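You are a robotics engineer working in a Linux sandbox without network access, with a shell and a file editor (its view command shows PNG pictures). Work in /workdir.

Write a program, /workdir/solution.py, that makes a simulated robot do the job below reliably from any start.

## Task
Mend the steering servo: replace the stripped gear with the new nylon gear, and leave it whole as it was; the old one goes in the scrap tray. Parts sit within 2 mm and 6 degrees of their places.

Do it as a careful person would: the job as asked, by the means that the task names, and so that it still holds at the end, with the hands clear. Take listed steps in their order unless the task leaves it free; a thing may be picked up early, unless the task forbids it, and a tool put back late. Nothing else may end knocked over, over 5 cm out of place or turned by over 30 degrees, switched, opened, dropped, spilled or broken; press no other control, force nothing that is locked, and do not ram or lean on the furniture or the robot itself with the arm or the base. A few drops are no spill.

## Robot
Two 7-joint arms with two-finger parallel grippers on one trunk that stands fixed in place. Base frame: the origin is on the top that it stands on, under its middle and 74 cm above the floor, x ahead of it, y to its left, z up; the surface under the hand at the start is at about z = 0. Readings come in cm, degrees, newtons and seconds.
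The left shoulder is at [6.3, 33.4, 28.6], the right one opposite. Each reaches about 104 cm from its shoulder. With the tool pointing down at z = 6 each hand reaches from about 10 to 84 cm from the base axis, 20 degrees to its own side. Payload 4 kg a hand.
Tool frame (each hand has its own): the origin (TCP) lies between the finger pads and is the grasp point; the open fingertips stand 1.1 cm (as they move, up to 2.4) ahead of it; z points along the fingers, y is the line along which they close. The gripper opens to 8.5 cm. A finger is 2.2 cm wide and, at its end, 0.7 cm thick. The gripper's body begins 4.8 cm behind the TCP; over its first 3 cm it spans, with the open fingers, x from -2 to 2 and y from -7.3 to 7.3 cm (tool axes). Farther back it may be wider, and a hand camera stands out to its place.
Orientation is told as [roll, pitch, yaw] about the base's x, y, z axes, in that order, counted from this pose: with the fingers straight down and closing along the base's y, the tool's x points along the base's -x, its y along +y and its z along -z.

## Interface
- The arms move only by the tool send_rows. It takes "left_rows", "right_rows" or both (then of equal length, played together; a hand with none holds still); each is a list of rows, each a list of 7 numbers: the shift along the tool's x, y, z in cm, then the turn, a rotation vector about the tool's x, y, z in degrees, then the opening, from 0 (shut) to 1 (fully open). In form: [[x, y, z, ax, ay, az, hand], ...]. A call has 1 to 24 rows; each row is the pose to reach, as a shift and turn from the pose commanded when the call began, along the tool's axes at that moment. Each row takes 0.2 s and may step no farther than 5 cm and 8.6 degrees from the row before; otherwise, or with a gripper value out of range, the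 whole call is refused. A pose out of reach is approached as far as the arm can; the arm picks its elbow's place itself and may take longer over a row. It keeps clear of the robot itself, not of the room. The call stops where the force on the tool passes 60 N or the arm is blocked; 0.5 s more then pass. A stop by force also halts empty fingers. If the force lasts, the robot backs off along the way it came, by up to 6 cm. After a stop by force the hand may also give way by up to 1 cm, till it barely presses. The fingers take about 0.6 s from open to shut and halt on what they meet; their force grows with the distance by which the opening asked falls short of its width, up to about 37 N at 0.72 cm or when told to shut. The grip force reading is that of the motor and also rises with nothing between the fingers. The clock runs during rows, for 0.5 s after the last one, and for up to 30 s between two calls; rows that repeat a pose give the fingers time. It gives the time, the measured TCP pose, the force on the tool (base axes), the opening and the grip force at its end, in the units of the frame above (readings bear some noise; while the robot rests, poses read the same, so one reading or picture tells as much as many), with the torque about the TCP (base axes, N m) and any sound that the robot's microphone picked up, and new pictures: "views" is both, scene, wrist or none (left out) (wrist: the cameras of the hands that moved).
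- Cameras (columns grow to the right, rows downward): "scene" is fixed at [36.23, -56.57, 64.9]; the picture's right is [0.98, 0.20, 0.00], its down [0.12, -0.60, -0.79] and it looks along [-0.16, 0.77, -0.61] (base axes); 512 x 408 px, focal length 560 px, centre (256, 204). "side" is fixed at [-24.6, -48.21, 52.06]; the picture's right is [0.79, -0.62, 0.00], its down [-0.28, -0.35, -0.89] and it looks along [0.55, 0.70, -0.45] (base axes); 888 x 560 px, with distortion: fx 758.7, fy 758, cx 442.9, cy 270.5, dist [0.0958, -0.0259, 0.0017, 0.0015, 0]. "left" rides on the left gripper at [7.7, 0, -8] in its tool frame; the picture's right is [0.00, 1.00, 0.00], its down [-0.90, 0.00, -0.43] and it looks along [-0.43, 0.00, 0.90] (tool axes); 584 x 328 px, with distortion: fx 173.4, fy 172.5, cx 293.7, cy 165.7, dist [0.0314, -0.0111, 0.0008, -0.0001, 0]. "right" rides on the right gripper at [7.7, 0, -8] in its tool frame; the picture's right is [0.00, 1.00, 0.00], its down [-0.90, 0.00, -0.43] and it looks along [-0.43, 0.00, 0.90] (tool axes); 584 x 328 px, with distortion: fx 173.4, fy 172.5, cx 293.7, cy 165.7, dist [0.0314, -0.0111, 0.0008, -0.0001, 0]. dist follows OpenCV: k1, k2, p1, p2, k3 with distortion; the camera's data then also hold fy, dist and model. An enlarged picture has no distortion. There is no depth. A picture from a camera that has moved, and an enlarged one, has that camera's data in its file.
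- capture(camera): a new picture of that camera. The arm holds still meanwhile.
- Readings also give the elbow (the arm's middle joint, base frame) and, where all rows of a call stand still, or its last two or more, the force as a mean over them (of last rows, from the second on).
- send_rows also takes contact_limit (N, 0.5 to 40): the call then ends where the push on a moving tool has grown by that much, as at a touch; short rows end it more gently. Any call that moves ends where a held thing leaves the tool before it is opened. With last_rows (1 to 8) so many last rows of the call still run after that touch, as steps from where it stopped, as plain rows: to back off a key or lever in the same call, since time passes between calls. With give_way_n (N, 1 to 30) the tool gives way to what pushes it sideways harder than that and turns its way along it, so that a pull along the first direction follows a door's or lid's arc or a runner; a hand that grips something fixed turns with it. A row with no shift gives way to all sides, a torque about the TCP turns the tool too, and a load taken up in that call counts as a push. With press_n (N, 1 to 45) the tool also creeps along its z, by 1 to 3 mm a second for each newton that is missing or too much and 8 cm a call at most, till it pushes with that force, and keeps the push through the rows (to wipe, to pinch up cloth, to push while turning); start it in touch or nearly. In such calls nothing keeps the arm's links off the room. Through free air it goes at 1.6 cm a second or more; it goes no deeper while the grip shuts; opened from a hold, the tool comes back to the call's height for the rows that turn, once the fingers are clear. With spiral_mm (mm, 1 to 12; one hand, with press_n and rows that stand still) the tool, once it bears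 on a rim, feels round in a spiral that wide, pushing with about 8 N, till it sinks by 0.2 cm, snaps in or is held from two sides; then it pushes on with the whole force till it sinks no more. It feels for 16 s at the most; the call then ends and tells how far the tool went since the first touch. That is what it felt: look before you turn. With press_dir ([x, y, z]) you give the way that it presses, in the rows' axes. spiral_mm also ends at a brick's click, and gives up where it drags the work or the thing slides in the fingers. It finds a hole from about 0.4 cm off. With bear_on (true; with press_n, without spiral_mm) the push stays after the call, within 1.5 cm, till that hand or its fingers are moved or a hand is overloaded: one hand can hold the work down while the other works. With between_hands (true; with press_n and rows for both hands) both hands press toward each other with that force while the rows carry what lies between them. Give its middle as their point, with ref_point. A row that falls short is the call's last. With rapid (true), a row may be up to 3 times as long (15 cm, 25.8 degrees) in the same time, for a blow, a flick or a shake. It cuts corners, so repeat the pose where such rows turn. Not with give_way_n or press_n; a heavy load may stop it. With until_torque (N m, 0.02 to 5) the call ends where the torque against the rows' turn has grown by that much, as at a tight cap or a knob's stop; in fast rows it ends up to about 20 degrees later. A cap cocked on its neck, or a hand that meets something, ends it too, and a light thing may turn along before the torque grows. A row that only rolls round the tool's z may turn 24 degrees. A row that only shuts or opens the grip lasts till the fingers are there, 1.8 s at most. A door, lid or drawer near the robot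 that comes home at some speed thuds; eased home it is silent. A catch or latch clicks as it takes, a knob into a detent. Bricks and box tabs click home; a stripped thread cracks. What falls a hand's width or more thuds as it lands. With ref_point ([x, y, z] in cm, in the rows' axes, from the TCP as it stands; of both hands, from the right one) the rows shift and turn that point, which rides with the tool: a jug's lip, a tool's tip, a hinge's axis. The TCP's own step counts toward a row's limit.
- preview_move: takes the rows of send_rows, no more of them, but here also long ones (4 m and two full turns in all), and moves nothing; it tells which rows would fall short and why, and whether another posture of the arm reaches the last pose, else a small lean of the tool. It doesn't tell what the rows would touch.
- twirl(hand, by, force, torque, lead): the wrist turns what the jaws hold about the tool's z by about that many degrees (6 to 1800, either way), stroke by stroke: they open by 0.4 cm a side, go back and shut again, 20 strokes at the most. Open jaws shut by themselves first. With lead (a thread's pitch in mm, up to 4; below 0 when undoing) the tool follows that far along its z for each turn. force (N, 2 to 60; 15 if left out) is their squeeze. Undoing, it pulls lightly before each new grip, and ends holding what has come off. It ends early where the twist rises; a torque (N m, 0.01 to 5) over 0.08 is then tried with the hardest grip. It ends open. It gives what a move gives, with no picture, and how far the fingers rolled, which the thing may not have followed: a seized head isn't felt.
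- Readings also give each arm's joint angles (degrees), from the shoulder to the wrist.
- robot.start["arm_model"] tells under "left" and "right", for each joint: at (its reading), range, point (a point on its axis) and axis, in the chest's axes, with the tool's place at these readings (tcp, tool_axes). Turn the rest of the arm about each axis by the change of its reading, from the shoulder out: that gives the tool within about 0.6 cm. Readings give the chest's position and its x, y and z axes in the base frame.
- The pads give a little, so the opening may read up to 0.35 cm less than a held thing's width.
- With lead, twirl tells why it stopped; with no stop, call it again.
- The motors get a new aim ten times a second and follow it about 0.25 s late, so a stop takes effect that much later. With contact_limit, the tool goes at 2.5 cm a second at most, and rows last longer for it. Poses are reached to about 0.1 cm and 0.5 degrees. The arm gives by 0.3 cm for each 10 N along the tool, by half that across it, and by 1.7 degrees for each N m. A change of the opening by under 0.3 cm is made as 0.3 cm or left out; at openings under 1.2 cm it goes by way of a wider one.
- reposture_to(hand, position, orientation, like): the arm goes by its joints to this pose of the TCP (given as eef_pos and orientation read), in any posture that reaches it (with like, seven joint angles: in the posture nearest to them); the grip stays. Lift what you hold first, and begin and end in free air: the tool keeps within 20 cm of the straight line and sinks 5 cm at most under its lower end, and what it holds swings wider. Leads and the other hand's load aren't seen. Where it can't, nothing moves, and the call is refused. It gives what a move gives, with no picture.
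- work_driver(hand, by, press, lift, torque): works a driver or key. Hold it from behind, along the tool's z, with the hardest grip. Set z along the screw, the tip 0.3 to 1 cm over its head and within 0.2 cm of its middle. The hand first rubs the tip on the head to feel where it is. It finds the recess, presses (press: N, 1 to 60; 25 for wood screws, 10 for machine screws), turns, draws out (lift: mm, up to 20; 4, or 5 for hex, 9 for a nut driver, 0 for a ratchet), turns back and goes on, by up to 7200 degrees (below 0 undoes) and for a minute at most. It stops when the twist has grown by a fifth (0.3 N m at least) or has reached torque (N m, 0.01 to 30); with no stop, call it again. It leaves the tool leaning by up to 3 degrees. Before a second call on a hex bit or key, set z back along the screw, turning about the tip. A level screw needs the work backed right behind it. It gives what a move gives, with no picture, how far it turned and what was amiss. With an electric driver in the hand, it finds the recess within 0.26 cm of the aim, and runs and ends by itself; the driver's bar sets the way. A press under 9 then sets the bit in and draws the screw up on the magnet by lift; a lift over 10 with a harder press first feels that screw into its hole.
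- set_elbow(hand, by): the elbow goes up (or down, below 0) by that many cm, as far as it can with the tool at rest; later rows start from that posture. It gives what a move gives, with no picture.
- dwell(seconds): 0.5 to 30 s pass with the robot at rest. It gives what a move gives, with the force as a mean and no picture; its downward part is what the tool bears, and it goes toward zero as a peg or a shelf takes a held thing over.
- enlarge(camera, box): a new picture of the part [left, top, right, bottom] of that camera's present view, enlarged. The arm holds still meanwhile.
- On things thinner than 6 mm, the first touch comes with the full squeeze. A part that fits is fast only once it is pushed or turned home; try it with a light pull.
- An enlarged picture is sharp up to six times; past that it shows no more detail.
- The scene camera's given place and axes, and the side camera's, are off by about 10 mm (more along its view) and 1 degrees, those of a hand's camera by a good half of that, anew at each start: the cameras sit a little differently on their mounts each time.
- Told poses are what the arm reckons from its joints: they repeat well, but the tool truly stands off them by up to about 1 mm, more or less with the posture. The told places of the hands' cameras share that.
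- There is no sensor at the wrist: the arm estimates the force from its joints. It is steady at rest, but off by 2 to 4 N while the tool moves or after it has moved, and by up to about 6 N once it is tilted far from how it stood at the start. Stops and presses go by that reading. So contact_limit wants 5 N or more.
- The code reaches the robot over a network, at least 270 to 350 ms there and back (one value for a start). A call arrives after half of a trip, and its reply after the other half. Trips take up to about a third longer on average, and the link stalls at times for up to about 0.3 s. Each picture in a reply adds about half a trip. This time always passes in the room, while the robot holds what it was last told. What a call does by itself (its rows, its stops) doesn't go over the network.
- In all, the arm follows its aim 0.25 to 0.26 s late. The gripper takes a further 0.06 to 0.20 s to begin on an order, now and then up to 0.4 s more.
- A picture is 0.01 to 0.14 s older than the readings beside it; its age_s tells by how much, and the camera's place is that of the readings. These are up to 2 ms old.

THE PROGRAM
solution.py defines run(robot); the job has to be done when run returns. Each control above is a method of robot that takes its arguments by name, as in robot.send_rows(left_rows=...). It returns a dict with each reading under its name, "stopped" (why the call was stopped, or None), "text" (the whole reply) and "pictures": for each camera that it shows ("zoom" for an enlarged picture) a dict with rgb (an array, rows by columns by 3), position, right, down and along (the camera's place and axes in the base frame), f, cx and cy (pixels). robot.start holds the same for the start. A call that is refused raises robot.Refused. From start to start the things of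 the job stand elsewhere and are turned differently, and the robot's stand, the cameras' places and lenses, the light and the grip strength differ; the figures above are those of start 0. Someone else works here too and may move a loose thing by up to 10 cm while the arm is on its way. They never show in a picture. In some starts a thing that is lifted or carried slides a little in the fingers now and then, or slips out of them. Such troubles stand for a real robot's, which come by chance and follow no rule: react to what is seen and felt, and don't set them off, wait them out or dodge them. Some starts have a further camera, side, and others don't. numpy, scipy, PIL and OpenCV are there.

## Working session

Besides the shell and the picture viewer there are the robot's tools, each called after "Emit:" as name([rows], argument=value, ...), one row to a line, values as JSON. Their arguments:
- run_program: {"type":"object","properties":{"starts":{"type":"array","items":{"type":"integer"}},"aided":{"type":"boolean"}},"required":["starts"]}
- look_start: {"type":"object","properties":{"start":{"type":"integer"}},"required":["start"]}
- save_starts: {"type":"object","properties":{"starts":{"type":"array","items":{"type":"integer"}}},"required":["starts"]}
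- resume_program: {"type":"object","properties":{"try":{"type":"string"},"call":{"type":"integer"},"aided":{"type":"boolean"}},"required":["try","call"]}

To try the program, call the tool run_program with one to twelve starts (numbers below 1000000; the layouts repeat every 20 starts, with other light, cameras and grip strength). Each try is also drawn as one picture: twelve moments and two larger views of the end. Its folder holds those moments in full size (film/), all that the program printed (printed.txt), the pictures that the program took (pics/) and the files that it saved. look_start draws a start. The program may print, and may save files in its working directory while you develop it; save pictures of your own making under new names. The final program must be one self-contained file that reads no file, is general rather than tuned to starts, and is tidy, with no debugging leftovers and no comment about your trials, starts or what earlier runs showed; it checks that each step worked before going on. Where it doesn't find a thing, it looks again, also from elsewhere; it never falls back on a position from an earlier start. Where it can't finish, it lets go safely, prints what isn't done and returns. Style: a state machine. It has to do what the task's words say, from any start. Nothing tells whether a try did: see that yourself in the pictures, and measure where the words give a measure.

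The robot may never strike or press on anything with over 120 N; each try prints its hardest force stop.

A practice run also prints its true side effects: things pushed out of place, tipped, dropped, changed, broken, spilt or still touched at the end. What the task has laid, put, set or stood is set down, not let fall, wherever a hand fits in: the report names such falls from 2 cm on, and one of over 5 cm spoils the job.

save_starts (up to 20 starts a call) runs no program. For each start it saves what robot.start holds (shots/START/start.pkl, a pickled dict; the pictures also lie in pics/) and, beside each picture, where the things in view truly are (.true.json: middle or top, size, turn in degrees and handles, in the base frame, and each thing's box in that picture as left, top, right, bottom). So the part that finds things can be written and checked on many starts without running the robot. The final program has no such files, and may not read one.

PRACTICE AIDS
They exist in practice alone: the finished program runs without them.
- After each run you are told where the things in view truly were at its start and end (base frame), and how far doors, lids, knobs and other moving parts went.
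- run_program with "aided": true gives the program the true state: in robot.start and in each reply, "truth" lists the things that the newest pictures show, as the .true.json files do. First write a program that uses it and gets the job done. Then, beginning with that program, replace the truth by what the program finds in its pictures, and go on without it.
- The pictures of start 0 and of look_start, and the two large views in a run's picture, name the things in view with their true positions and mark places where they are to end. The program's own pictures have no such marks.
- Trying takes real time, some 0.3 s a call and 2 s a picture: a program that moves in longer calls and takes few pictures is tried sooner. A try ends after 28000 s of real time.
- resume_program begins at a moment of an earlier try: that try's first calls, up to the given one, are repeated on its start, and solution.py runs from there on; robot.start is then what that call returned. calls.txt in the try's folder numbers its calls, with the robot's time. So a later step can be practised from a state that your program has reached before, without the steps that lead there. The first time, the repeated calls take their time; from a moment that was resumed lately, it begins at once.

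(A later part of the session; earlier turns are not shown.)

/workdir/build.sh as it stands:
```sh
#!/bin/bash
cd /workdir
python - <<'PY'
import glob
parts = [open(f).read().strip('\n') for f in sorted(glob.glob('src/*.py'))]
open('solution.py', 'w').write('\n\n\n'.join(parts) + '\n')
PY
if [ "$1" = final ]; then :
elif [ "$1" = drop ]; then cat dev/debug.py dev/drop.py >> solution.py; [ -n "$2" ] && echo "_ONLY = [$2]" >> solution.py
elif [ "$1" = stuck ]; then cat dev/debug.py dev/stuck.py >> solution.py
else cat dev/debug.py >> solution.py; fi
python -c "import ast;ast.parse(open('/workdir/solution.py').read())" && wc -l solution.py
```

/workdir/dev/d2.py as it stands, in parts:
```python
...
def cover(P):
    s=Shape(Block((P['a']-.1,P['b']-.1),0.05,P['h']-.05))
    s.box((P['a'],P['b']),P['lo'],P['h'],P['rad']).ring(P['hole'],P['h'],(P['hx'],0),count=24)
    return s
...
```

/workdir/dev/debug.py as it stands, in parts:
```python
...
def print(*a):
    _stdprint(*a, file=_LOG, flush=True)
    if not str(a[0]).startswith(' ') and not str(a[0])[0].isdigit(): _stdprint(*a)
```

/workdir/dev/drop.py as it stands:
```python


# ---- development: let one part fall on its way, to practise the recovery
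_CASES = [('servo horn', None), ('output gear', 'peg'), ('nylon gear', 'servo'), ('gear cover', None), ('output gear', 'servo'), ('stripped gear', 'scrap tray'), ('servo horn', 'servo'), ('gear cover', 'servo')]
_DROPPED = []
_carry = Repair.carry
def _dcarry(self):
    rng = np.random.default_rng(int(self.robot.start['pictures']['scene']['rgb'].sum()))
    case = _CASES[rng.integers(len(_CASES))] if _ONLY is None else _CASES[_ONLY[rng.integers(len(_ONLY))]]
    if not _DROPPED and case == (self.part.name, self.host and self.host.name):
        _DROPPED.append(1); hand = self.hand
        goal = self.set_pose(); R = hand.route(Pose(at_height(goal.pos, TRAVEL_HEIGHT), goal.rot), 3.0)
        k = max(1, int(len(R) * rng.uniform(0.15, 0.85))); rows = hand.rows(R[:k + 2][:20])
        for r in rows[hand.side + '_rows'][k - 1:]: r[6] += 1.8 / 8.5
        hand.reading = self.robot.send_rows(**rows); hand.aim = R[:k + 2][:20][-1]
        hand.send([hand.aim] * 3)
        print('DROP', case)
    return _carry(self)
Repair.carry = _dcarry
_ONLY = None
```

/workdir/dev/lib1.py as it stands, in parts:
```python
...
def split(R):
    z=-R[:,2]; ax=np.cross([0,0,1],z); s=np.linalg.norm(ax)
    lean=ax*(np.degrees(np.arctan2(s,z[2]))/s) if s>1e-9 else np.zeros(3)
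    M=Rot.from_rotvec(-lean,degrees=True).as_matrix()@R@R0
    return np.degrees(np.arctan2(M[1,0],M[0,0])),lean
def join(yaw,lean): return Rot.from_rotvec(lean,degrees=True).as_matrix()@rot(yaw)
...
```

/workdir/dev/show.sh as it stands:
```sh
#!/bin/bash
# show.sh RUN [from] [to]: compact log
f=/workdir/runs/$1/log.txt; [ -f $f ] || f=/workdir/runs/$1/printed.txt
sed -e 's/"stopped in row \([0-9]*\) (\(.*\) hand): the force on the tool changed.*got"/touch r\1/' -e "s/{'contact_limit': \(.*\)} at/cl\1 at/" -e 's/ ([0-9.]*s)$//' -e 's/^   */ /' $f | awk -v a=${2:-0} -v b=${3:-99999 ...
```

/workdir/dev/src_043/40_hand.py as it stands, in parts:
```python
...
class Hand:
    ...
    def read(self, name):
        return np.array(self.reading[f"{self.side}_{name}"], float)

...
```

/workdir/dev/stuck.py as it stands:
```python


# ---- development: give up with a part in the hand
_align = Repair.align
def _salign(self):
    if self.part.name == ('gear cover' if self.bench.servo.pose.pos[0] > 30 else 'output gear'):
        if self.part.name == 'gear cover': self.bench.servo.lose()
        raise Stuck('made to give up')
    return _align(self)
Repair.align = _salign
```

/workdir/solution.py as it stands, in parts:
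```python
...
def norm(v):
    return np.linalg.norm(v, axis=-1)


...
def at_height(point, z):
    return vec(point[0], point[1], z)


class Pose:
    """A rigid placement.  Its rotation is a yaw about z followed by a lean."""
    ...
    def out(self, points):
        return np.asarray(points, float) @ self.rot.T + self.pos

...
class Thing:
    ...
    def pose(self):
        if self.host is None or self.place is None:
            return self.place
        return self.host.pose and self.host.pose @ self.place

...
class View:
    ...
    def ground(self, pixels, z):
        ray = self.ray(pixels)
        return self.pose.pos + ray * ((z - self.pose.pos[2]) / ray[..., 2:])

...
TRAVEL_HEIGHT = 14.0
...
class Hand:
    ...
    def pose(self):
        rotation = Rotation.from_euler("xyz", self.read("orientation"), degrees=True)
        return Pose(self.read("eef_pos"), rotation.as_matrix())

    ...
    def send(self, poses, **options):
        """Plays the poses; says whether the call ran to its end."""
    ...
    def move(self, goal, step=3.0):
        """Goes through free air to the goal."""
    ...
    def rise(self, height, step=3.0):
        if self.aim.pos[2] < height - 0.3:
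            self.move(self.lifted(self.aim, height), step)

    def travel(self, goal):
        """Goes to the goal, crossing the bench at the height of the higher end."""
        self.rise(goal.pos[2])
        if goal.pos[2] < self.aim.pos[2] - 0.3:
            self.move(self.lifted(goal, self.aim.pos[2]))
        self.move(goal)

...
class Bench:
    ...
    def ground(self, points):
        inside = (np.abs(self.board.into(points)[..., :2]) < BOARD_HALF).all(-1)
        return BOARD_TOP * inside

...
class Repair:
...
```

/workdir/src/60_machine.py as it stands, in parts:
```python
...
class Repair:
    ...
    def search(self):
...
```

Emit:
run_program(starts=[101,116,110], aided=true)

```text
start 101: the program ran to its end; ended at 531 s after 327 calls; force stops 0; side effects: none; picture: runs/044_start101/film.png
truly, at the start (base frame, cm): steering servo middle [35.2, 24.0, 4.2], turned -164.0 degrees; nylon gear middle [20.5, 1.9, 1.9], turned 172.0 degrees; gear cover middle [35.4, 24.0, 6.5], turned -164.0 degrees; blue servo horn middle [33.6, 23.5, 8.5], turned -164.0 degrees; scrap tray top [7.1, 8.2, 1.5], turned -55.0 degrees; leaflet middle [44.6, 1.8, 13.3], turned -137.0 degrees; repair board middle [26.2, 16.6, 1.4], turned -132.0 degrees; scrap tray middle [7.1, 8.2, 2.4], turned -55.0 degrees; teal club t-shirt middle [62.4, 51.0, 4.3], its own corners (two of the hem, then the upper outer ends) [[70.8, 60.3, 0.9], [62.2, 48.4, 0.2], [61.9, 65.3, 0.3], [72.7, 52.3, 0.1]], the middle of its top edge [51.2, 43.8, 1.1], 13% lying open
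truly, at the end (base frame, cm): steering servo middle [35.2, 23.9, 4.2], turned -163.0 degrees; nylon gear middle [35.2, 23.8, 6.3], turned 106.0 degrees; gear cover middle [35.4, 23.9, 6.5], turned -163.0 degrees; blue servo horn middle [33.6, 23.3, 8.5], turned -163.0 degrees; stripped gear middle [7.1, 8.2, 2.3], turned -140.0 degrees; scrap tray top [7.1, 8.2, 1.5], turned -55.0 degrees; repair board middle [26.2, 16.6, 1.4], turned -132.0 degrees; leaflet middle [44.6, 1.8, 13.3], turned -137.0 degrees; scrap tray middle [7.1, 8.2, 2.4], turned -55.0 degrees; teal club t-shirt middle [62.4, 51.0, 4.3], its own corners (two of the hem, then the upper outer ends) [[70.8, 60.3, 0.9], [62.2, 48.4, 0.2], [61.9, 65.3, 0.3], [72.7, 52.3, 0.1]], the middle of its top edge [51.2, 43.8, 1.1], 13% lying open
DROP ('nylon gear', 'servo')
CARRY: the nylon gear left the fingers
NYLON [35.2, 23.8, 6.3] 0
The servo is mended.

start 116: the program ran to its end; ended at 476 s after 306 calls; force stops 0; side effects: none; picture: runs/044_start116/film.png
truly, at the start (base frame, cm): steering servo middle [38.2, 16.9, 4.2], turned -167.0 degrees; nylon gear middle [22.5, 14.4, 0.9], turned -16.0 degrees; gear cover middle [38.4, 16.9, 6.5], turned -167.0 degrees; blue servo horn middle [36.5, 16.5, 8.5], turned -167.0 degrees; scrap tray top [32.5, 3.1, 1.5], turned -80.0 degrees; leaflet middle [49.2, -10.6, 13.3], turned -138.0 degrees; scrap tray middle [32.5, 3.1, 2.4], turned -80.0 degrees; repair board middle [33.2, 11.7, 1.4], turned -125.0 degrees; teal club t-shirt middle [69.5, 43.9, 4.3], its own corners (two of the hem, then the upper outer ends) [[77.9, 53.2, 0.9], [69.2, 41.3, 0.2], [69.0, 58.2, 0.3], [79.7, 45.3, 0.1]], the middle of its top edge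 [58.3, 36.7, 1.1], 13% lying open
truly, at the end (base frame, cm): steering servo middle [38.2, 16.9, 4.2], turned -167.0 degrees; nylon gear middle [38.2, 16.9, 6.3], turned 13.0 degrees; gear cover middle [38.4, 16.9, 6.5], turned -167.0 degrees; blue servo horn middle [36.6, 16.5, 8.5], turned -167.0 degrees; stripped gear middle [32.6, 3.1, 2.3], turned -161.0 degrees; scrap tray top [32.5, 3.1, 1.5], turned -80.0 degrees; repair board middle [33.3, 11.7, 1.4], turned -125.0 degrees; scrap tray middle [32.5, 3.1, 2.4], turned -80.0 degrees; leaflet middle [49.2, -10.6, 13.3], turned -138.0 degrees
NYLON [38.2, 16.9, 6.3] 0
DROP ('servo horn', 'servo')
CARRY: the servo horn left the fingers
The servo is mended.

start 110: the program ran to its end; ended at 767 s after 448 calls; force stops 0; side effects: none; picture: runs/044_start110/film.png
truly, at the start (base frame, cm): steering servo middle [40.3, 17.1, 4.2], turned -137.0 degrees; nylon gear middle [16.8, -2.7, 1.9], turned -78.0 degrees; gear cover middle [40.5, 17.2, 6.5], turned -137.0 degrees; blue servo horn middle [39.1, 15.9, 8.5], turned -137.0 degrees; scrap tray top [35.8, -0.1, 1.5], turned -34.0 degrees; leaflet middle [49.4, -10.7, 13.3], turned -134.0 degrees; scrap tray middle [35.8, -0.1, 2.4], turned -34.0 degrees; repair board middle [34.8, 7.8, 1.4], turned -134.0 degrees; teal club t-shirt middle [69.5, 43.9, 4.3], its own corners (two of the hem, then the upper outer ends) [[77.9, 53.2, 0.9], [69.2, 41.3, 0.2], [69.0, 58.2, 0.3], [79.7, 45.3, 0.1]], the middle of its top edge [58.3, 36.7, 1.1], 13% lying open
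truly, at the end (base frame, cm): steering servo middle [40.3, 17.1, 4.2], turned -136.0 degrees; nylon gear middle [40.3, 17.1, 6.3], turned -107.0 degrees; gear cover middle [40.4, 17.2, 6.5], turned -136.0 degrees; blue servo horn middle [39.1, 15.9, 8.5], turned -137.0 degrees; stripped gear middle [36.0, 0.0, 2.3], turned -111.0 degrees; scrap tray top [35.8, -0.1, 1.5], turned -34.0 degrees; repair board middle [34.8, 7.9, 1.4], turned -134.0 degrees; scrap tray middle [35.8, -0.1, 2.4], turned -34.0 degrees; leaflet middle [49.4, -10.7, 13.3], turned -134.0 degrees
CARRY: something slipped out of the right hand
DROP ('stripped gear', 'scrap tray')
CARRY: the stripped gear left the fingers
APPROACH: the stripped gear is not where it was
NYLON [40.3, 17.0, 6.3] 0
SNAP: the gear cover did not snap home
The servo is mended.
```

```bash
cd /workdir && grep -n "SNAP\|INSERT\|FEEL\|VERIFY" runs/044_start110/log.txt | tail -20; dev/show.sh 044_start110 520 700 | cut -c1-200 | head -120
```

```text
170: 354.4 INSERT right nylon gear -> servo
172: 361.1 VERIFY right nylon gear -> servo
240: 514.3 INSERT right output gear -> servo
242: 519.5 VERIFY right output gear -> servo
263: 555.0 INSERT right gear cover -> servo
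272: 595.0 FEEL right gear cover -> servo
277: 619.5 VERIFY right gear cover -> servo
280: 619.5 SNAP right gear cover -> servo
285:SNAP: the gear cover did not snap home
321: 684.5 INSERT right gear cover -> servo
323: 694.2 VERIFY right gear cover -> servo
326: 694.2 SNAP right gear cover -> servo
347: 732.6 INSERT right servo horn -> servo
350: 741.6 VERIFY right servo horn -> servo
 525.0 PLAN right gear cover -> servo
 grasp [26.23 -5.83  3.9 ] yaw -140.2 tilt 0.0 berth [40.52 17.18  5.18] yaw -137.1 tilt 0.0 goal [40.52 17.19  7.98] yaw -137.1 tilt 0.0 lift 0.0
 525.0 APPROACH right gear cover -> servo
 L084 n=1 share 0.90 [26.28 -5.85  1.11] yaw -140.1 tilt 1.2
 L085 n=1 share 0.91 [26.24 -5.85  1.1 ] yaw -140.2 tilt 0.9
 534.8 GRASP right gear cover -> servo
 send cl6.0 at [26.27 -5.87  3.96] err [0.02 0.01 0.05] F [-0.7  0.1 -0.3] w 4.59 
 547.3 CARRY right gear cover -> servo
 L086 n=1 share 0.60 [40.42 17.04  1.1 ] yaw -137.2 tilt 0.0
 L087 n=1 share 0.86 [38.2  15.01 11.12] yaw -136.9 tilt 0.2
 gear cover in hand: [ 0.13  0.03 -2.92] yaw -0.1 tilt 0.3 [-0.26 -0.07  0.  ]
 550.1 ALIGN right gear cover -> servo
 L088 n=1 share 0.80 [40.54 17.21  9.4 ] yaw -137.0 tilt 0.2
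 gear cover in hand: [ 0.09  0.   -2.93] yaw -0.1 tilt 0.2 [-0.25  0.02  0.  ]
 555.0 INSERT right gear cover -> servo
 send cl6.0 at [40.6 17.3  8.5] err [-0.02  0.04  1.  ] F [-0.3  0.1  0.4] w 3.47 [touch r17]
 send cl6.0 at [40.6  17.29  8.46] err [-0.03  0.06  0.95] F [-0.7  1.7  1. ] w 3.47 [touch r10]
 send cl6.0 at [40.64 17.25  8.47] err [-0.03  0.06  0.91] F [-1.9  0.1  1.3] w 3.47 [touch r8]
 send cl6.0 at [40.56 17.25  8.45] err [-0.04  0.09  0.93] F [-2.5  1.4 -0.7] w 3.47 [touch r8]
 send cl6.0 at [40.62 17.24  8.48] err [-0.03  0.09  0.99] F [-2.1 -1.3  2.5] w 3.47 [touch r9]
 send cl6.0 at [40.74 17.31  8.49] err [0.01 0.04 0.92] F [-1.5  1.4 -0.4] w 3.47 [touch r9]
 send cl6.0 at [40.7  17.23  8.48] err [0.02 0.05 0.98] F [-1.1  0.8  1.4] w 3.47 [touch r9]
 send cl6.0 at [40.61 17.21  8.48] err [0.   0.05 0.96] F [-0.7 -0.2  0.2] w 3.47 [touch r8]
 595.0 FEEL right gear cover -> servo
 send {'press_n': 8, 'press_dir': [0.0003452644273228512, -0.004207262672382444, 0.9999910898269468]} at [40.64 17.31  8.38] err [ 0.03  0.15 -0.1 ] F [-1.5 -1.3  8.2] w 3.47 
 send {'press_n': 10, 'press_dir': [0.0003452644273228512, -0.004207262672382444, 0.9999910898269468], 'spiral_mm': 3} at [40.44 17.34  8.21] err [-0.17  0.18 -0.27] F [ 0.7 -0.2  7.8] w 3.47 ['the ri
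 send {'press_n': 8, 'press_dir': [0.0003452644273228512, -0.004207262672382444, 0.9999910898269468]} at [40.44 17.36  8.22] err [-0.35  0.29 -0.26] F [-1.4  1.1  8.1] w 3.47 
 send {'press_n': 2, 'press_dir': [0.0003452644273228512, -0.004207262672382444, 0.9999910898269468]} at [40.45 17.3   8.3 ] err [-0.34  0.23 -0.18] F [-0.4  3.5  2.5] w 3.47 
 619.5 VERIFY right gear cover -> servo
 L089 n=1 share 0.81 [40.39 17.24  5.37] yaw -135.3 tilt 0.9
 gear cover in hand: [ 0.1  -0.03 -2.93] yaw -0.1 tilt 0.7 [ 0.24 -0.7   0.  ]
 619.5 SNAP right gear cover -> servo
 send {'press_n': 26, 'press_dir': [0.0003452644273228512, -0.004207262672382444, 0.9999910898269468]} at [40.45 17.37  8.08] err [ 0.    0.07 -0.22] F [-5.9 -5.9 26. ] w 3.53 
 send {'press_n': 32, 'press_dir': [0.0003452644273228512, -0.004207262672382444, 0.9999910898269468]} at [40.54 17.41  7.79] err [ 0.09  0.11 -0.51] F [-7.3 -6.1 29.2] w 3.53 
 send {'press_n': 38, 'press_dir': [0.0003452644273228512, -0.004207262672382444, 0.9999910898269468]} at [40.68 17.48  7.24] err [ 0.23  0.18 -1.06] F [-6.2 -6.8 37.4] w 3.53 
 send {'press_n': 2, 'press_dir': [0.0003452644273228512, -0.004207262672382444, 0.9999910898269468]} at [40.64 17.42  7.47] err [ 0.19  0.12 -0.83] F [2.  4.2 2.1] w 3.53 
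SNAP: the gear cover did not snap home
 633.4 RECOVER right gear cover -> servo
 TRUE steering servo [40.2, 17.0, 4.2] -136.0 0; brass gear [41.5, 18.2, 6.0] -136.0 0; nylon gear [40.3, 17.0, 6.3] -106.0 0; output gear [39.0, 15.9, 7.1] 30.0 0; gear cover [40.4, 17.2, 8.0] -137.0
 637.3 PLAN right gear cover -> servo
 grasp [40.64 17.4  14.01] yaw -137.0 tilt 0.3 berth [40.57 17.18  5.18] yaw -137.1 tilt 0.0 goal [40.64 17.2   8.11] yaw -137.0 tilt 0.7 lift 0.0
 637.3 CARRY right gear cover -> servo
 L090 n=1 share 0.67 [40.38 17.1   1.1 ] yaw -136.3 tilt 0.0
 L091 n=1 share 0.86 [38.12 14.9  11.87] yaw -137.6 tilt 0.4
 gear cover in hand: [ 0.35 -0.02 -2.14] yaw -0.5 tilt 0.9 [ 0.51 -0.75  0.  ]
 639.1 PLAN right gear cover -> servo
 grasp [38.36 15.1  14.01] yaw -137.1 tilt 0.9 berth [26.44 -5.73  1.1 ] yaw -140.5 tilt 0.0 goal [26.7  -5.55  3.24] yaw -140.0 tilt 0.9 lift 0.3
 639.1 CARRY right gear cover -> None
 L092 n=1 share 0.89 [24.06 -7.68 11.77] yaw -140.3 tilt 0.4
 gear cover in hand: [ 0.3   0.02 -2.06] yaw -0.4 tilt 0.7 [ 0.59 -0.39  0.  ]
 643.7 ALIGN right gear cover -> None
 L093 n=1 share 0.88 [26.38 -5.72  4.03] yaw -140.4 tilt 0.4
 gear cover in hand: [ 0.34  0.01 -2.04] yaw -0.5 tilt 0.7 [ 0.66 -0.26  0.  ]
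 648.9 LAY right gear cover -> None
 send cl6.0 at [26.7  -5.46  3.86] err [ 0.    0.05 -0.03] F [-0.4  0.4  0.3] w 3.47 
 send cl6.0 at [26.7  -5.47  3.46] err [ 0.    0.04 -0.03] F [-0.5  0.   0.3] w 3.47 
 653.8 RELEASE right gear cover -> None
 L094 n=1 share 0.89 [26.53 -5.59  1.12] yaw -140.6 tilt 1.2
 659.2 PLAN right gear cover -> servo
 grasp [26.51 -5.6   3.9 ] yaw -140.6 tilt 0.0 berth [40.52 17.24  5.18] yaw -136.8 tilt 0.0 goal [40.52 17.24  7.98] yaw -136.8 tilt 0.0 lift 0.0
 659.2 APPROACH right gear cover -> servo
 L095 n=1 share 0.89 [26.54 -5.58  1.09] yaw -140.6 tilt 1.3
 L096 n=1 share 0.92 [26.52 -5.58  1.1 ] yaw -140.7 tilt 0.9
 664.3 GRASP right gear cover -> servo
 send cl6.0 at [26.46 -5.61  3.86] err [-0.04 -0.03 -0.03] F [-0.9  0.9 -0.2] w 4.56 
 677.0 CARRY right gear cover -> servo
 L097 n=1 share 0.71 [40.36 17.08  1.1 ] yaw -136.3 tilt 0.0
 L098 n=1 share 0.85 [38.16 15.12 11.13] yaw -136.5 tilt 0.1
 gear cover in hand: [ 0.08  0.01 -2.84] yaw 0.2 tilt 0.2 [-0.18 -0.08  0.  ]
 679.6 ALIGN right gear cover -> servo
 L099 n=1 share 0.81 [40.45 17.32  9.38] yaw -136.6 tilt 0.1
 gear cover in hand: [ 0.07 -0.04 -2.86] yaw 0.1 tilt 0.4 [-0.27 -0.23  0.  ]
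 684.5 INSERT right gear cover -> servo
 send cl6.0 at [40.46 17.24  8.07] err [-0.1   0.01  0.61] F [-1.1  0.4  0.9] w 3.53 [touch r20]
 694.2 VERIFY right gear cover -> servo
 L100 n=1 share 0.80 [40.45 17.24  5.21] yaw -136.6 tilt 0.7
 gear cover in hand: [ 0.02 -0.02 -2.86] yaw 0.1 tilt 0.9 [-0.11 -0.84  0.  ]
 694.2 SNAP right gear cover -> servo
 send {'press_n': 26, 'press_dir': [-0.0037761577101408047, -0.004533733217791648, 0.9999825927965259]} at [40.48 17.25  7.95] err [-0.08  0.02 -0.12] F [ -6.6 -10.3  26.7] w 3.47 ['heard: snap']
 send {'press_n': 2, 'press_dir': [-0.0037761577101408047, -0.004533733217791648, 0.9999825927965259]} at [40.48 17.26  7.96] err [-0.08  0.03 -0.11] F [-0.3 -2.1  2.8] w 3.47 
 699.8 RELEASE right gear cover -> servo
 L101 n=1 share 0.78 [40.37 17.15  1.1 ] yaw -136.5 tilt 0.0
 L102 n=1 share 0.83 [40.49 17.25  5.12] yaw -136.6 tilt 0.9
 gear cover in servo: [-0.19 -0.01  4.08] yaw 0.1 tilt 0.0 
```

```bash
cd /workdir && cat > dev/cramp.py <<'EOF'


# ---- development: leave the nylon gear close beside the parked cover and deny every grasp there
_DROPPED = []
_carry = Repair.carry
def _dcarry(self):
    b = self.bench
    if not _DROPPED and self.part is b.nylon and self.host is b.servo:
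        _DROPPED.append(1); hand = self.hand
        sides = [b.cover.pose.out((x, y, 0)) for x, y in ((0, 4.6), (0, -4.6), (6.9, 0), (-6.9, 0))]
        spot = max(sides, key=lambda p: min(norm((p - t.pose.pos)[:2]) - t.model.radius for t in b.things if t not in (b.cover, b.nylon)) + 5 * b.ground(p))
        hand.travel(Pose(at_height(spot, TRAVEL_HEIGHT), hand.aim.rot)); hand.move(Pose(at_height(spot, 6.3), hand.aim.rot), 1.0)
        hand.asked += 1.8; hand.send([hand.aim] * 4); hand.asked -= 1.8; hand.rise(TRAVEL_HEIGHT)
        print('DROP beside the cover')
    return _carry(self)
Repair.carry = _dcarry
_plan = Bench.plan
def _dplan(self, hand, part, host, hands):
    if _DROPPED and part is self.nylon and not part.host and norm(self.cover.pose.out(self.cover.model.corners) - part.middle).min() < 5.0:
        print('DENIED'); return None
    return _plan(self, hand, part, host, hands)
Bench.plan = _dplan
EOF
sed -i 's|^elif \[ "\$1" = stuck \]|elif [ "$1" = cramp ]; then cat dev/debug.py dev/cramp.py >> solution.py\n&|' build.sh && ./build.sh cramp
```

```text
2168 solution.py
```

```bash
cd /workdir && cat > dev/taps.py <<'EOF'
import sys, glob, re, collections
import numpy as np
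stat = collections.defaultdict(list)
for f in sorted(sum((glob.glob('runs/%s*/log.txt' % a) for a in sys.argv[1:]), [])):
    L = open(f).read().split('\n')
    for i, l in enumerate(L):
        if ' INSERT ' in l:
            j = i + 1; taps = []
            while j < len(L) and L[j].startswith('      '):
                if 'contact_limit' in L[j]:
                    m = re.search(r'at \[(.*?)\] err \[(.*?)\]', L[j]); taps.append((np.array(m[1].split(), float), np.array(m[2].split(), float)))
                j += 1
            key = l.split(None, 3)[3]
            nxt = L[j].split()[1] if j < len(L) and L[j].strip() else '?'
            stat[key].append((len(taps), nxt))
            if len(taps) > 2: print(f.split('/')[1], key, nxt, ' '.join('(%.2f %.2f|%.2f %.2f)' % (*(p - taps[0][0] + taps[0][1])[:2], *e[:2]) for p, e in taps))
for k, v in stat.items():
    print(k, len(v), sorted(collections.Counter(n for n, _ in v).items()), 'FEEL', sum(x == 'FEEL' for _, x in v))
EOF
python dev/taps.py 02 03 04
```

```text
031_start144 gear cover -> servo VERIFY (-0.05 0.04|-0.05 0.04) (-0.02 -0.00|-0.03 0.04) (0.00 -0.01|-0.03 0.04) (0.01 -0.06|-0.04 0.04) (0.03 0.04|-0.06 0.03) (0.08 -0.03|-0.02 0.01) (-0.05 -0.06|0.05 0.01)
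031_start145 gear cover -> servo VERIFY (0.01 0.00|0.01 -0.00) (-0.04 0.03|0.04 0.02) (0.05 -0.08|0.01 0.01) (0.09 0.10|0.02 0.05) (-0.05 -0.02|-0.00 0.03) (0.09 0.00|-0.00 -0.01) (0.04 0.05|0.04 -0.05)
031_start146 gear cover -> servo FEEL (-0.01 0.09|-0.01 0.09) (-0.01 0.05|-0.01 0.07) (0.07 -0.01|0.04 0.04) (0.04 0.04|0.05 0.08) (0.04 0.01|0.04 0.06) (0.02 -0.00|0.06 0.05) (0.05 -0.02|0.08 0.04) (-0.03 0.02|0.02 0.07)
031_start147 output gear -> servo FEEL (0.02 0.05|0.02 0.05) (-0.03 0.00|-0.01 0.04) (-0.00 -0.05|-0.01 0.01) (-0.01 -0.01|0.05 0.06) (-0.00 -0.03|0.08 0.03) (-0.04 -0.04|0.04 0.03) (-0.00 -0.07|-0.07 -0.02) (0.05 -0.05|-0.04 -0.02)
031_start147 gear cover -> servo VERIFY (-0.02 0.02|-0.02 0.02) (-0.03 -0.02|-0.03 0.02) (0.09 0.00|0.02 0.00) (0.01 0.11|0.04 0.03) (-0.06 0.06|0.04 0.02) (-0.02 -0.10|-0.02 -0.02) (-0.07 -0.06|0.05 -0.02)
031_start152 gear cover -> servo VERIFY (0.03 0.01|0.03 0.01) (-0.01 -0.02|0.02 0.03) (-0.01 0.04|0.02 -0.02) (0.08 -0.05|0.01 0.03) (-0.03 -0.01|-0.00 0.06)
031_start155 gear cover -> servo FEEL (-0.04 0.00|-0.04 0.00) (0.05 0.06|0.00 0.05) (0.04 -0.05|0.01 0.01) (-0.06 0.12|-0.02 0.04) (-0.11 0.00|-0.04 0.06) (-0.07 -0.07|-0.02 0.02) (0.09 0.06|-0.02 0.06) (-0.00 -0.08|-0.00 0.03)
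031_start155 gear cover -> servo FEEL (0.02 -0.03|0.02 -0.03) (0.01 0.01|0.04 -0.00) (-0.02 0.02|0.05 0.04) (-0.02 -0.00|0.05 0.05) (0.00 -0.04|0.03 0.05) (-0.08 -0.01|0.02 0.04) (0.09 0.09|-0.01 0.04) (0.14 -0.00|0.03 0.05)
035_start150 gear cover -> servo VERIFY (0.07 0.05|0.07 0.05) (0.04 0.04|0.04 0.05) (-0.03 0.01|0.01 0.04) (-0.00 -0.01|-0.02 0.06) (0.01 -0.01|0.02 0.07) (-0.00 0.05|0.05 -0.04)
036_start130 gear cover -> servo VERIFY (0.00 0.07|0.00 0.07) (-0.01 -0.05|0.00 -0.03) (-0.10 -0.01|-0.03 -0.02) (0.01 0.01|-0.04 0.01) (0.09 -0.03|-0.01 -0.01) (-0.07 0.05|0.01 0.00)
036_start149 gear cover -> servo VERIFY (-0.01 0.00|-0.01 0.00) (0.00 0.14|0.01 0.06) (-0.04 0.11|0.03 0.06) (0.11 0.11|0.03 0.09) (-0.05 0.00|0.01 0.01)
036_start153 gear cover -> servo VERIFY (0.04 0.04|0.04 0.04) (-0.02 0.06|0.02 0.09) (0.01 0.04|0.03 0.06) (-0.01 -0.01|0.03 0.04) (-0.04 0.01|0.04 0.07)
036_start155 output gear -> servo VERIFY (0.00 0.05|0.00 0.05) (-0.08 -0.01|-0.07 0.02) (0.03 -0.04|0.00 0.01) (-0.11 -0.08|-0.08 0.01)
036_start155 gear cover -> servo VERIFY (0.02 0.02|0.02 0.02) (-0.05 0.00|-0.02 0.06) (0.02 -0.05|0.02 0.05) (-0.03 0.01|0.02 0.11) (-0.05 -0.01|0.01 0.08)
037_start134 gear cover -> servo VERIFY (0.04 0.03|0.04 0.03) (0.00 0.01|0.01 0.04) (0.00 -0.06|-0.03 0.02) (0.04 -0.01|-0.05 0.05) (-0.10 0.01|-0.01 0.01)
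037_start136 gear cover -> servo VERIFY (-0.01 0.07|-0.01 0.07) (0.04 0.03|-0.00 0.04) (-0.00 -0.02|0.01 0.04) (0.14 -0.04|0.04 0.02) (0.10 -0.04|0.05 0.03) (-0.04 0.02|0.03 0.02)
037_start137 gear cover -> servo VERIFY (-0.01 -0.06|-0.01 -0.06) (0.06 0.01|0.02 -0.02) (-0.01 0.06|0.03 -0.00) (-0.11 -0.07|-0.02 -0.07)
040_start143 gear cover -> servo VERIFY (0.01 -0.06|0.01 -0.06) (0.04 0.01|0.03 -0.03) (-0.06 0.00|-0.00 -0.03) (-0.01 0.05|-0.01 -0.03) (0.14 -0.02|0.03 0.01) (-0.08 -0.07|-0.01 0.01)
040_start144 gear cover -> servo FEEL (0.00 -0.02|-0.00 -0.02) (-0.02 0.08|-0.02 -0.00) (0.04 0.04|-0.03 0.02) (-0.08 0.02|0.01 0.00) (0.05 -0.06|-0.02 -0.03) (0.10 0.03|0.00 0.01) (-0.04 -0.08|0.02 -0.01) (0.03 0.13|-0.02 0.00)
040_start144 gear cover -> servo VERIFY (-0.06 0.06|-0.06 0.06) (0.01 0.02|-0.01 0.05) (0.02 -0.01|0.02 0.05)
041_start143 gear cover -> servo FEEL (-0.03 -0.04|-0.03 -0.04) (-0.04 -0.03|-0.05 -0.07) (0.00 -0.01|-0.03 -0.05) (0.03 0.05|0.00 -0.03) (0.08 -0.08|-0.02 -0.03) (-0.10 -0.01|-0.01 -0.08) (-0.07 0.10|-0.02 0.00) (0.05 -0.06|-0.05 -0.07)
042_start109 output gear -> servo FEEL (0.03 0.05|0.03 0.05) (0.02 0.05|0.04 0.06) (-0.01 0.02|0.01 0.05) (0.01 0.01|0.02 0.06) (-0.05 -0.01|-0.04 0.05) (0.00 -0.02|-0.02 0.05) (-0.02 -0.04|-0.07 0.03) (-0.03 -0.05|-0.10 0.01)
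042_start109 gear cover -> servo VERIFY (-0.03 0.00|-0.03 0.00) (0.03 0.02|-0.03 0.03) (-0.03 -0.04|-0.02 0.03) (-0.06 0.03|-0.01 -0.06)
042_start117 gear cover -> servo VERIFY (0.03 0.04|0.03 0.04) (-0.03 0.01|0.00 0.03) (0.04 -0.01|0.02 0.06) (-0.04 -0.03|0.02 0.03)
042_start147 servo horn -> servo VERIFY (0.06 0.01|0.06 0.01) (-0.04 0.02|0.00 0.04) (0.01 -0.03|-0.01 0.02)
043_start102 gear cover -> servo VERIFY (0.02 0.03|0.02 0.03) (0.02 0.05|0.03 0.09) (0.03 0.02|0.03 0.06) (-0.03 -0.01|0.00 0.06) (0.06 -0.00|0.03 0.09) (0.08 -0.02|0.06 0.07) (0.03 -0.09|0.04 0.00) (-0.10 -0.02|-0.02 0.04)
043_start105 output gear -> servo FEEL (0.02 0.02|0.02 0.02) (-0.02 0.01|0.00 0.04) (0.01 -0.01|-0.00 0.04) (-0.02 0.02|0.00 0.08) (-0.02 -0.03|0.00 0.04) (-0.01 -0.03|-0.06 0.03) (0.02 -0.03|-0.05 0.02) (0.05 -0.06|-0.05 -0.03)
043_start110 gear cover -> servo FEEL (-0.01 0.09|-0.01 0.09) (0.05 0.02|0.04 0.03) (-0.07 0.08|-0.01 0.08) (-0.07 0.02|-0.04 0.05) (-0.04 -0.02|-0.03 0.05) (0.05 -0.01|0.01 0.05) (-0.00 -0.04|0.00 0.08) (0.09 0.11|0.03 -0.01)
043_start111 gear cover -> servo VERIFY (0.03 -0.04|0.03 -0.04) (0.03 0.02|0.05 -0.00) (-0.06 -0.05|-0.01 -0.05) (-0.07 0.03|0.00 -0.03)
044_start110 gear cover -> servo FEEL (-0.02 0.04|-0.02 0.04) (-0.02 0.03|-0.03 0.06) (0.02 -0.01|-0.03 0.06) (-0.06 -0.01|-0.04 0.09) (-0.00 -0.02|-0.03 0.09) (0.12 0.05|0.01 0.04) (0.08 -0.03|0.02 0.05) (-0.01 -0.05|0.00 0.05)
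044_start116 gear cover -> servo VERIFY (0.00 0.05|0.00 0.05) (0.05 0.01|0.05 0.06) (0.03 -0.02|0.04 0.04) (0.02 -0.06|0.06 0.03) (-0.03 -0.00|0.05 0.04)
output gear -> peg 119 [(1, 116), (2, 3)] FEEL 0
nylon gear -> servo 132 [(1, 130), (2, 2)] FEEL 0
output gear -> servo 128 [(1, 118), (2, 6), (4, 1), (8, 3)] FEEL 3
gear cover -> servo 132 [(1, 93), (2, 13), (3, 1), (4, 4), (5, 6), (6, 4), (7, 3), (8, 8)] FEEL 7
servo horn -> servo 113 [(1, 108), (2, 4), (3, 1)] FEEL 0
```

Emit:
run_program(starts=[101,104], aided=true)

```text
start 101: the program ran to its end; ended at 578 s after 357 calls; force stops 0; side effects: none; picture: runs/045_start101/film.png
truly, at the start (base frame, cm): steering servo middle [35.2, 24.0, 4.2], turned -164.0 degrees; nylon gear middle [20.5, 1.9, 1.9], turned 172.0 degrees; gear cover middle [35.4, 24.0, 6.5], turned -164.0 degrees; blue servo horn middle [33.6, 23.5, 8.5], turned -164.0 degrees; scrap tray top [7.1, 8.2, 1.5], turned -55.0 degrees; leaflet middle [44.6, 1.8, 13.3], turned -137.0 degrees; repair board middle [26.2, 16.6, 1.4], turned -132.0 degrees; scrap tray middle [7.1, 8.2, 2.4], turned -55.0 degrees; teal club t-shirt middle [62.4, 51.0, 4.3], its own corners (two of the hem, then the upper outer ends) [[70.8, 60.3, 0.9], [62.2, 48.4, 0.2], [61.9, 65.3, 0.3], [72.7, 52.3, 0.1]], the middle of its top edge [51.2, 43.8, 1.1], 13% lying open
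truly, at the end (base frame, cm): steering servo middle [35.1, 23.7, 4.2], turned -163.0 degrees; nylon gear middle [35.1, 23.7, 6.3], turned -74.0 degrees; gear cover middle [35.3, 23.8, 6.5], turned -163.0 degrees; blue servo horn middle [33.5, 23.2, 8.5], turned -163.0 degrees; stripped gear middle [7.1, 8.2, 2.3], turned -140.0 degrees; scrap tray top [7.1, 8.2, 1.5], turned -55.0 degrees; repair board middle [26.2, 16.6, 1.4], turned -132.0 degrees; leaflet middle [44.6, 1.8, 13.3], turned -137.0 degrees; scrap tray middle [7.1, 8.2, 2.4], turned -55.0 degrees; teal club t-shirt middle [62.4, 51.0, 4.3], its own corners (two of the hem, then the upper outer ends) [[70.8, 60.3, 0.9], [62.2, 48.4, 0.2], [61.9, 65.3, 0.3], [72.7, 52.3, 0.1]], the middle of its top edge [51.2, 43.8, 1.1], 13% lying open
DROP beside the cover
CARRY: the nylon gear left the fingers
DENIED
DENIED
DENIED
DENIED
DENIED
DENIED
DENIED
NYLON [35.1, 23.7, 6.3] 0
The servo is mended.

start 104: the program ran to its end; ended at 1443 s after 960 calls; force stops 0; side effects: none; picture: runs/045_start104/film.png
truly, at the start (base frame, cm): steering servo middle [21.1, 9.0, 4.2], turned -152.0 degrees; nylon gear middle [11.9, -18.3, 1.9], turned 42.0 degrees; gear cover middle [21.3, 9.1, 6.5], turned -152.0 degrees; blue servo horn middle [19.6, 8.2, 8.5], turned -152.0 degrees; scrap tray top [24.1, -15.0, 1.5], turned -92.0 degrees; leaflet middle [47.7, 6.7, 13.3], turned -87.0 degrees; scrap tray middle [24.1, -15.0, 2.4], turned -92.0 degrees; repair board middle [20.2, 1.2, 1.4], turned -92.0 degrees
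truly, at the end (base frame, cm): steering servo middle [21.1, 8.9, 4.2], turned -152.0 degrees; brass gear middle [22.6, 9.7, 6.0], turned -151.0 degrees; nylon gear middle [16.6, -4.9, 1.9], turned 40.0 degrees; output gear middle [16.3, -9.6, 3.3], turned -164.0 degrees; gear cover middle [23.3, -1.1, 2.4], turned -159.0 degrees; blue servo horn middle [17.1, 18.1, 1.8], turned -150.0 degrees; stripped gear middle [24.1, -14.9, 2.3], turned -180.0 degrees; scrap tray top [24.1, -14.9, 1.5], turned -92.0 degrees; repair board middle [20.2, 1.2, 1.4], turned -92.0 degrees; scrap tray middle [24.1, -14.9, 2.4], turned -92.0 degrees; leaflet middle [47.7, 6.7, 13.3], turned -87.0 degrees
DROP beside the cover
CARRY: the nylon gear left the fingers
DENIED
DENIED
DENIED
DENIED
DENIED
DENIED
DENIED
CHOOSE: too many attempts
Not done: the nylon gear is not in the servo; the output gear is not in the servo; the gear cover is not in the servo; the servo horn is not in the servo
```

```bash
cd /workdir && grep -n "PLAN\|grasp \[" runs/045_start104/log.txt | sed -n 8,50p | cut -c1-200; sed -n '/def in_the_way/,/def room/p;/def free_spots/,/def berths/p' src/50_bench.py
```

```text
105:      grasp [20.7   8.67  8.11] yaw -151.2 tilt 0.0 berth [ 24.07 -15.2    2.03] yaw 180.0 tilt 0.0 goal [ 23.67 -15.2    4.64] yaw 180.0 tilt 0.0 lift 0.0 (1.5s)
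110: 190.6 PLAN right stripped gear -> scrap tray
111:      grasp [20.7   8.68  8.11] yaw -151.2 tilt 0.0 berth [ 24.07 -15.2    2.03] yaw -165.9 tilt 0.0 goal [ 23.67 -15.2    4.64] yaw 180.0 tilt 0.0 lift 0.0 (1.5s)
134: 228.7 PLAN right nylon gear -> servo
135:      grasp [ 11.92 -18.35   3.93] yaw -107.6 tilt 22.0 berth [21.04  8.84  5.5 ] yaw -47.1 tilt 0.0 goal [21.09  8.86  8.33] yaw -151.1 tilt 22.0 lift 0.0 (1.0s)
150: 272.9 PLAN right nylon gear -> servo
174: 312.3 PLAN left nylon gear -> servo
181: 332.1 PLAN right nylon gear -> servo
185: 322.0 PLAN left nylon gear -> servo
188: 322.0 PLAN left gear cover -> None
189:      grasp [23.26 -2.7   3.9 ] yaw -159.7 tilt 0.0 berth [23.33 -1.13  1.1 ] yaw -160.0 tilt 0.0 goal [23.33 -1.13  3.9 ] yaw -160.0 tilt 0.0 lift 0.0 (0.7s)
206: 385.6 PLAN left gear cover -> None
207:      grasp [23.38 -1.15  3.9 ] yaw -160.1 tilt 0.0 berth [23.33 -1.13  1.1 ] yaw -160.0 tilt 0.0 goal [23.33 -1.13  3.9 ] yaw -160.0 tilt 0.0 lift 0.0 (0.8s)
224: 419.5 PLAN left gear cover -> None
225:      grasp [23.37 -1.12  3.9 ] yaw -160.0 tilt 0.0 berth [23.33 -1.13  1.1 ] yaw -160.0 tilt 0.0 goal [23.33 -1.13  3.9 ] yaw -160.0 tilt 0.0 lift 0.0 (0.7s)
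242: 453.4 PLAN left gear cover -> None
243:      grasp [23.35 -1.15  3.9 ] yaw -159.7 tilt 0.0 berth [23.33 -1.13  1.1 ] yaw -160.0 tilt 0.0 goal [23.33 -1.13  3.9 ] yaw -160.0 tilt 0.0 lift 0.0 (0.8s)
260: 487.7 PLAN left gear cover -> None
261:      grasp [23.33 -1.15  3.9 ] yaw -160.0 tilt 0.0 berth [23.33 -1.13  1.1 ] yaw -160.0 tilt 0.0 goal [23.33 -1.13  3.9 ] yaw -160.0 tilt 0.0 lift 0.0 (0.8s)
278: 521.7 PLAN left gear cover -> None
279:      grasp [23.4  -1.15  3.9 ] yaw -159.7 tilt 0.0 berth [23.33 -1.13  1.1 ] yaw -160.0 tilt 0.0 goal [23.33 -1.13  3.9 ] yaw -160.0 tilt 0.0 lift 0.0 (0.9s)
296: 556.2 PLAN left gear cover -> None
297:      grasp [23.31 -1.14  3.9 ] yaw -159.6 tilt 0.0 berth [23.33 -1.13  1.1 ] yaw -160.0 tilt 0.0 goal [23.33 -1.13  3.9 ] yaw -160.0 tilt 0.0 lift 0.0 (0.8s)
314: 590.2 PLAN left gear cover -> None
315:      grasp [23.3  -1.16  3.9 ] yaw -160.1 tilt 0.0 berth [23.33 -1.13  1.1 ] yaw -160.0 tilt 0.0 goal [23.33 -1.13  3.9 ] yaw -160.0 tilt 0.0 lift 0.0 (0.7s)
332: 624.6 PLAN left gear cover -> None
333:      grasp [23.35 -1.14  3.9 ] yaw -160.3 tilt 0.0 berth [23.33 -1.13  1.1 ] yaw -160.0 tilt 0.0 goal [23.33 -1.13  3.9 ] yaw -160.0 tilt 0.0 lift 0.0 (0.8s)
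350: 658.8 PLAN left gear cover -> None
351:      grasp [23.36 -1.15  3.9 ] yaw -159.8 tilt 0.0 berth [23.33 -1.13  1.1 ] yaw -160.0 tilt 0.0 goal [23.33 -1.13  3.9 ] yaw -160.0 tilt 0.0 lift 0.0 (0.7s)
368: 692.5 PLAN left gear cover -> None
369:      grasp [23.33 -1.14  3.9 ] yaw -160.2 tilt 0.0 berth [23.33 -1.13  1.1 ] yaw -160.0 tilt 0.0 goal [23.33 -1.13  3.9 ] yaw -160.0 tilt 0.0 lift 0.0 (0.7s)
386: 726.3 PLAN left gear cover -> None
387:      grasp [23.34 -1.18  3.9 ] yaw -159.8 tilt 0.0 berth [23.33 -1.13  1.1 ] yaw -160.0 tilt 0.0 goal [23.33 -1.13  3.9 ] yaw -160.0 tilt 0.0 lift 0.0 (0.7s)
404: 760.2 PLAN left gear cover -> None
405:      grasp [23.35 -1.13  3.9 ] yaw -160.2 tilt 0.0 berth [23.33 -1.13  1.1 ] yaw -160.0 tilt 0.0 goal [23.33 -1.13  3.9 ] yaw -160.0 tilt 0.0 lift 0.0 (0.6s)
422: 794.5 PLAN left gear cover -> None
423:      grasp [23.3 -1.1  3.9] yaw -160.1 tilt 0.0 berth [23.33 -1.13  1.1 ] yaw -160.0 tilt 0.0 goal [23.33 -1.13  3.9 ] yaw -160.0 tilt 0.0 lift 0.0 (0.7s)
440: 828.0 PLAN left gear cover -> None
441:      grasp [23.35 -1.2   3.9 ] yaw -159.9 tilt 0.0 berth [23.33 -1.13  1.1 ] yaw -160.0 tilt 0.0 goal [23.33 -1.13  3.9 ] yaw -160.0 tilt 0.0 lift 0.0 (0.7s)
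458: 861.9 PLAN left gear cover -> None
459:      grasp [23.36 -1.15  3.9 ] yaw -160.1 tilt 0.0 berth [23.33 -1.13  1.1 ] yaw -160.0 tilt 0.0 goal [23.33 -1.13  3.9 ] yaw -160.0 tilt 0.0 lift 0.0 (0.7s)
476: 896.0 PLAN left gear cover -> None
477:      grasp [23.39 -1.2   3.9 ] yaw -160.0 tilt 0.0 berth [23.33 -1.13  1.1 ] yaw -160.0 tilt 0.0 goal [23.33 -1.13  3.9 ] yaw -160.0 tilt 0.0 lift 0.0 (0.8s)
    def in_the_way(self, part):
        """Whether a loose part crowds the servo or a cramped part, or a good one is in the tray."""
        if part.host or not part.pose:
            return part.host is self.tray and part is not self.stripped
        corners = part.pose.out(part.model.corners)
        gaps = [norm(corners - other.middle).min() for other in self.cramped
                if other.pose and not other.host and part not in self.cramped]
        return (Block((5.0, 3.6), 0, 12).distance(self.servo.pose.into(corners)).min() < 0
                or min(gaps, default=np.inf) < FINGER_ROOM)

    def room(self, points):
    def free_spots(self, part, hands):
        """The roomiest places on the board, handy to the servo, that the hands can reach."""
        reach = BOARD_HALF - part.model.radius - 1.5
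        xs, ys = (np.arange(-half, half, 0.5) for half in reach)
        points = self.board.out(grid(xs, ys, BOARD_TOP)).reshape(-1, 3)
        gap = np.full(len(points), 5.0 + part.model.radius)
        for thing in self.things:
            if thing.pose and thing is not part and not isinstance(thing.host, Hand):
                frame, half = thing.model.footprint(thing.pose)
                gap = np.minimum(gap, Block(half, -20, 20).distance(frame.into(points)))
        for spot in self.spoilt_spots:
            gap = np.minimum(gap, norm(points - spot) + part.model.radius - 3)
        if part is self.horn and self.cover.host is self.servo:
            for reserved in self.free_spots(self.cover, hands)[:1]:
                gap = np.minimum(gap, norm(points - reserved) - self.cover.model.radius)
        cost = 0.08 * norm(points - (self.servo.pose or self.board).pos) - gap
        for hand in hands:
            cost += 0.5 * np.maximum(30 - norm((points - hand.shoulder)[:, :2]), 0)
        free, found = gap > part.model.radius, []
        while free.any() and len(found) < 2:
            found.append(points[free][cost[free].argmin()])
            free &= norm(points - found[-1]) > 5
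        return found

    def berths(self, part, host, places, hold):
```

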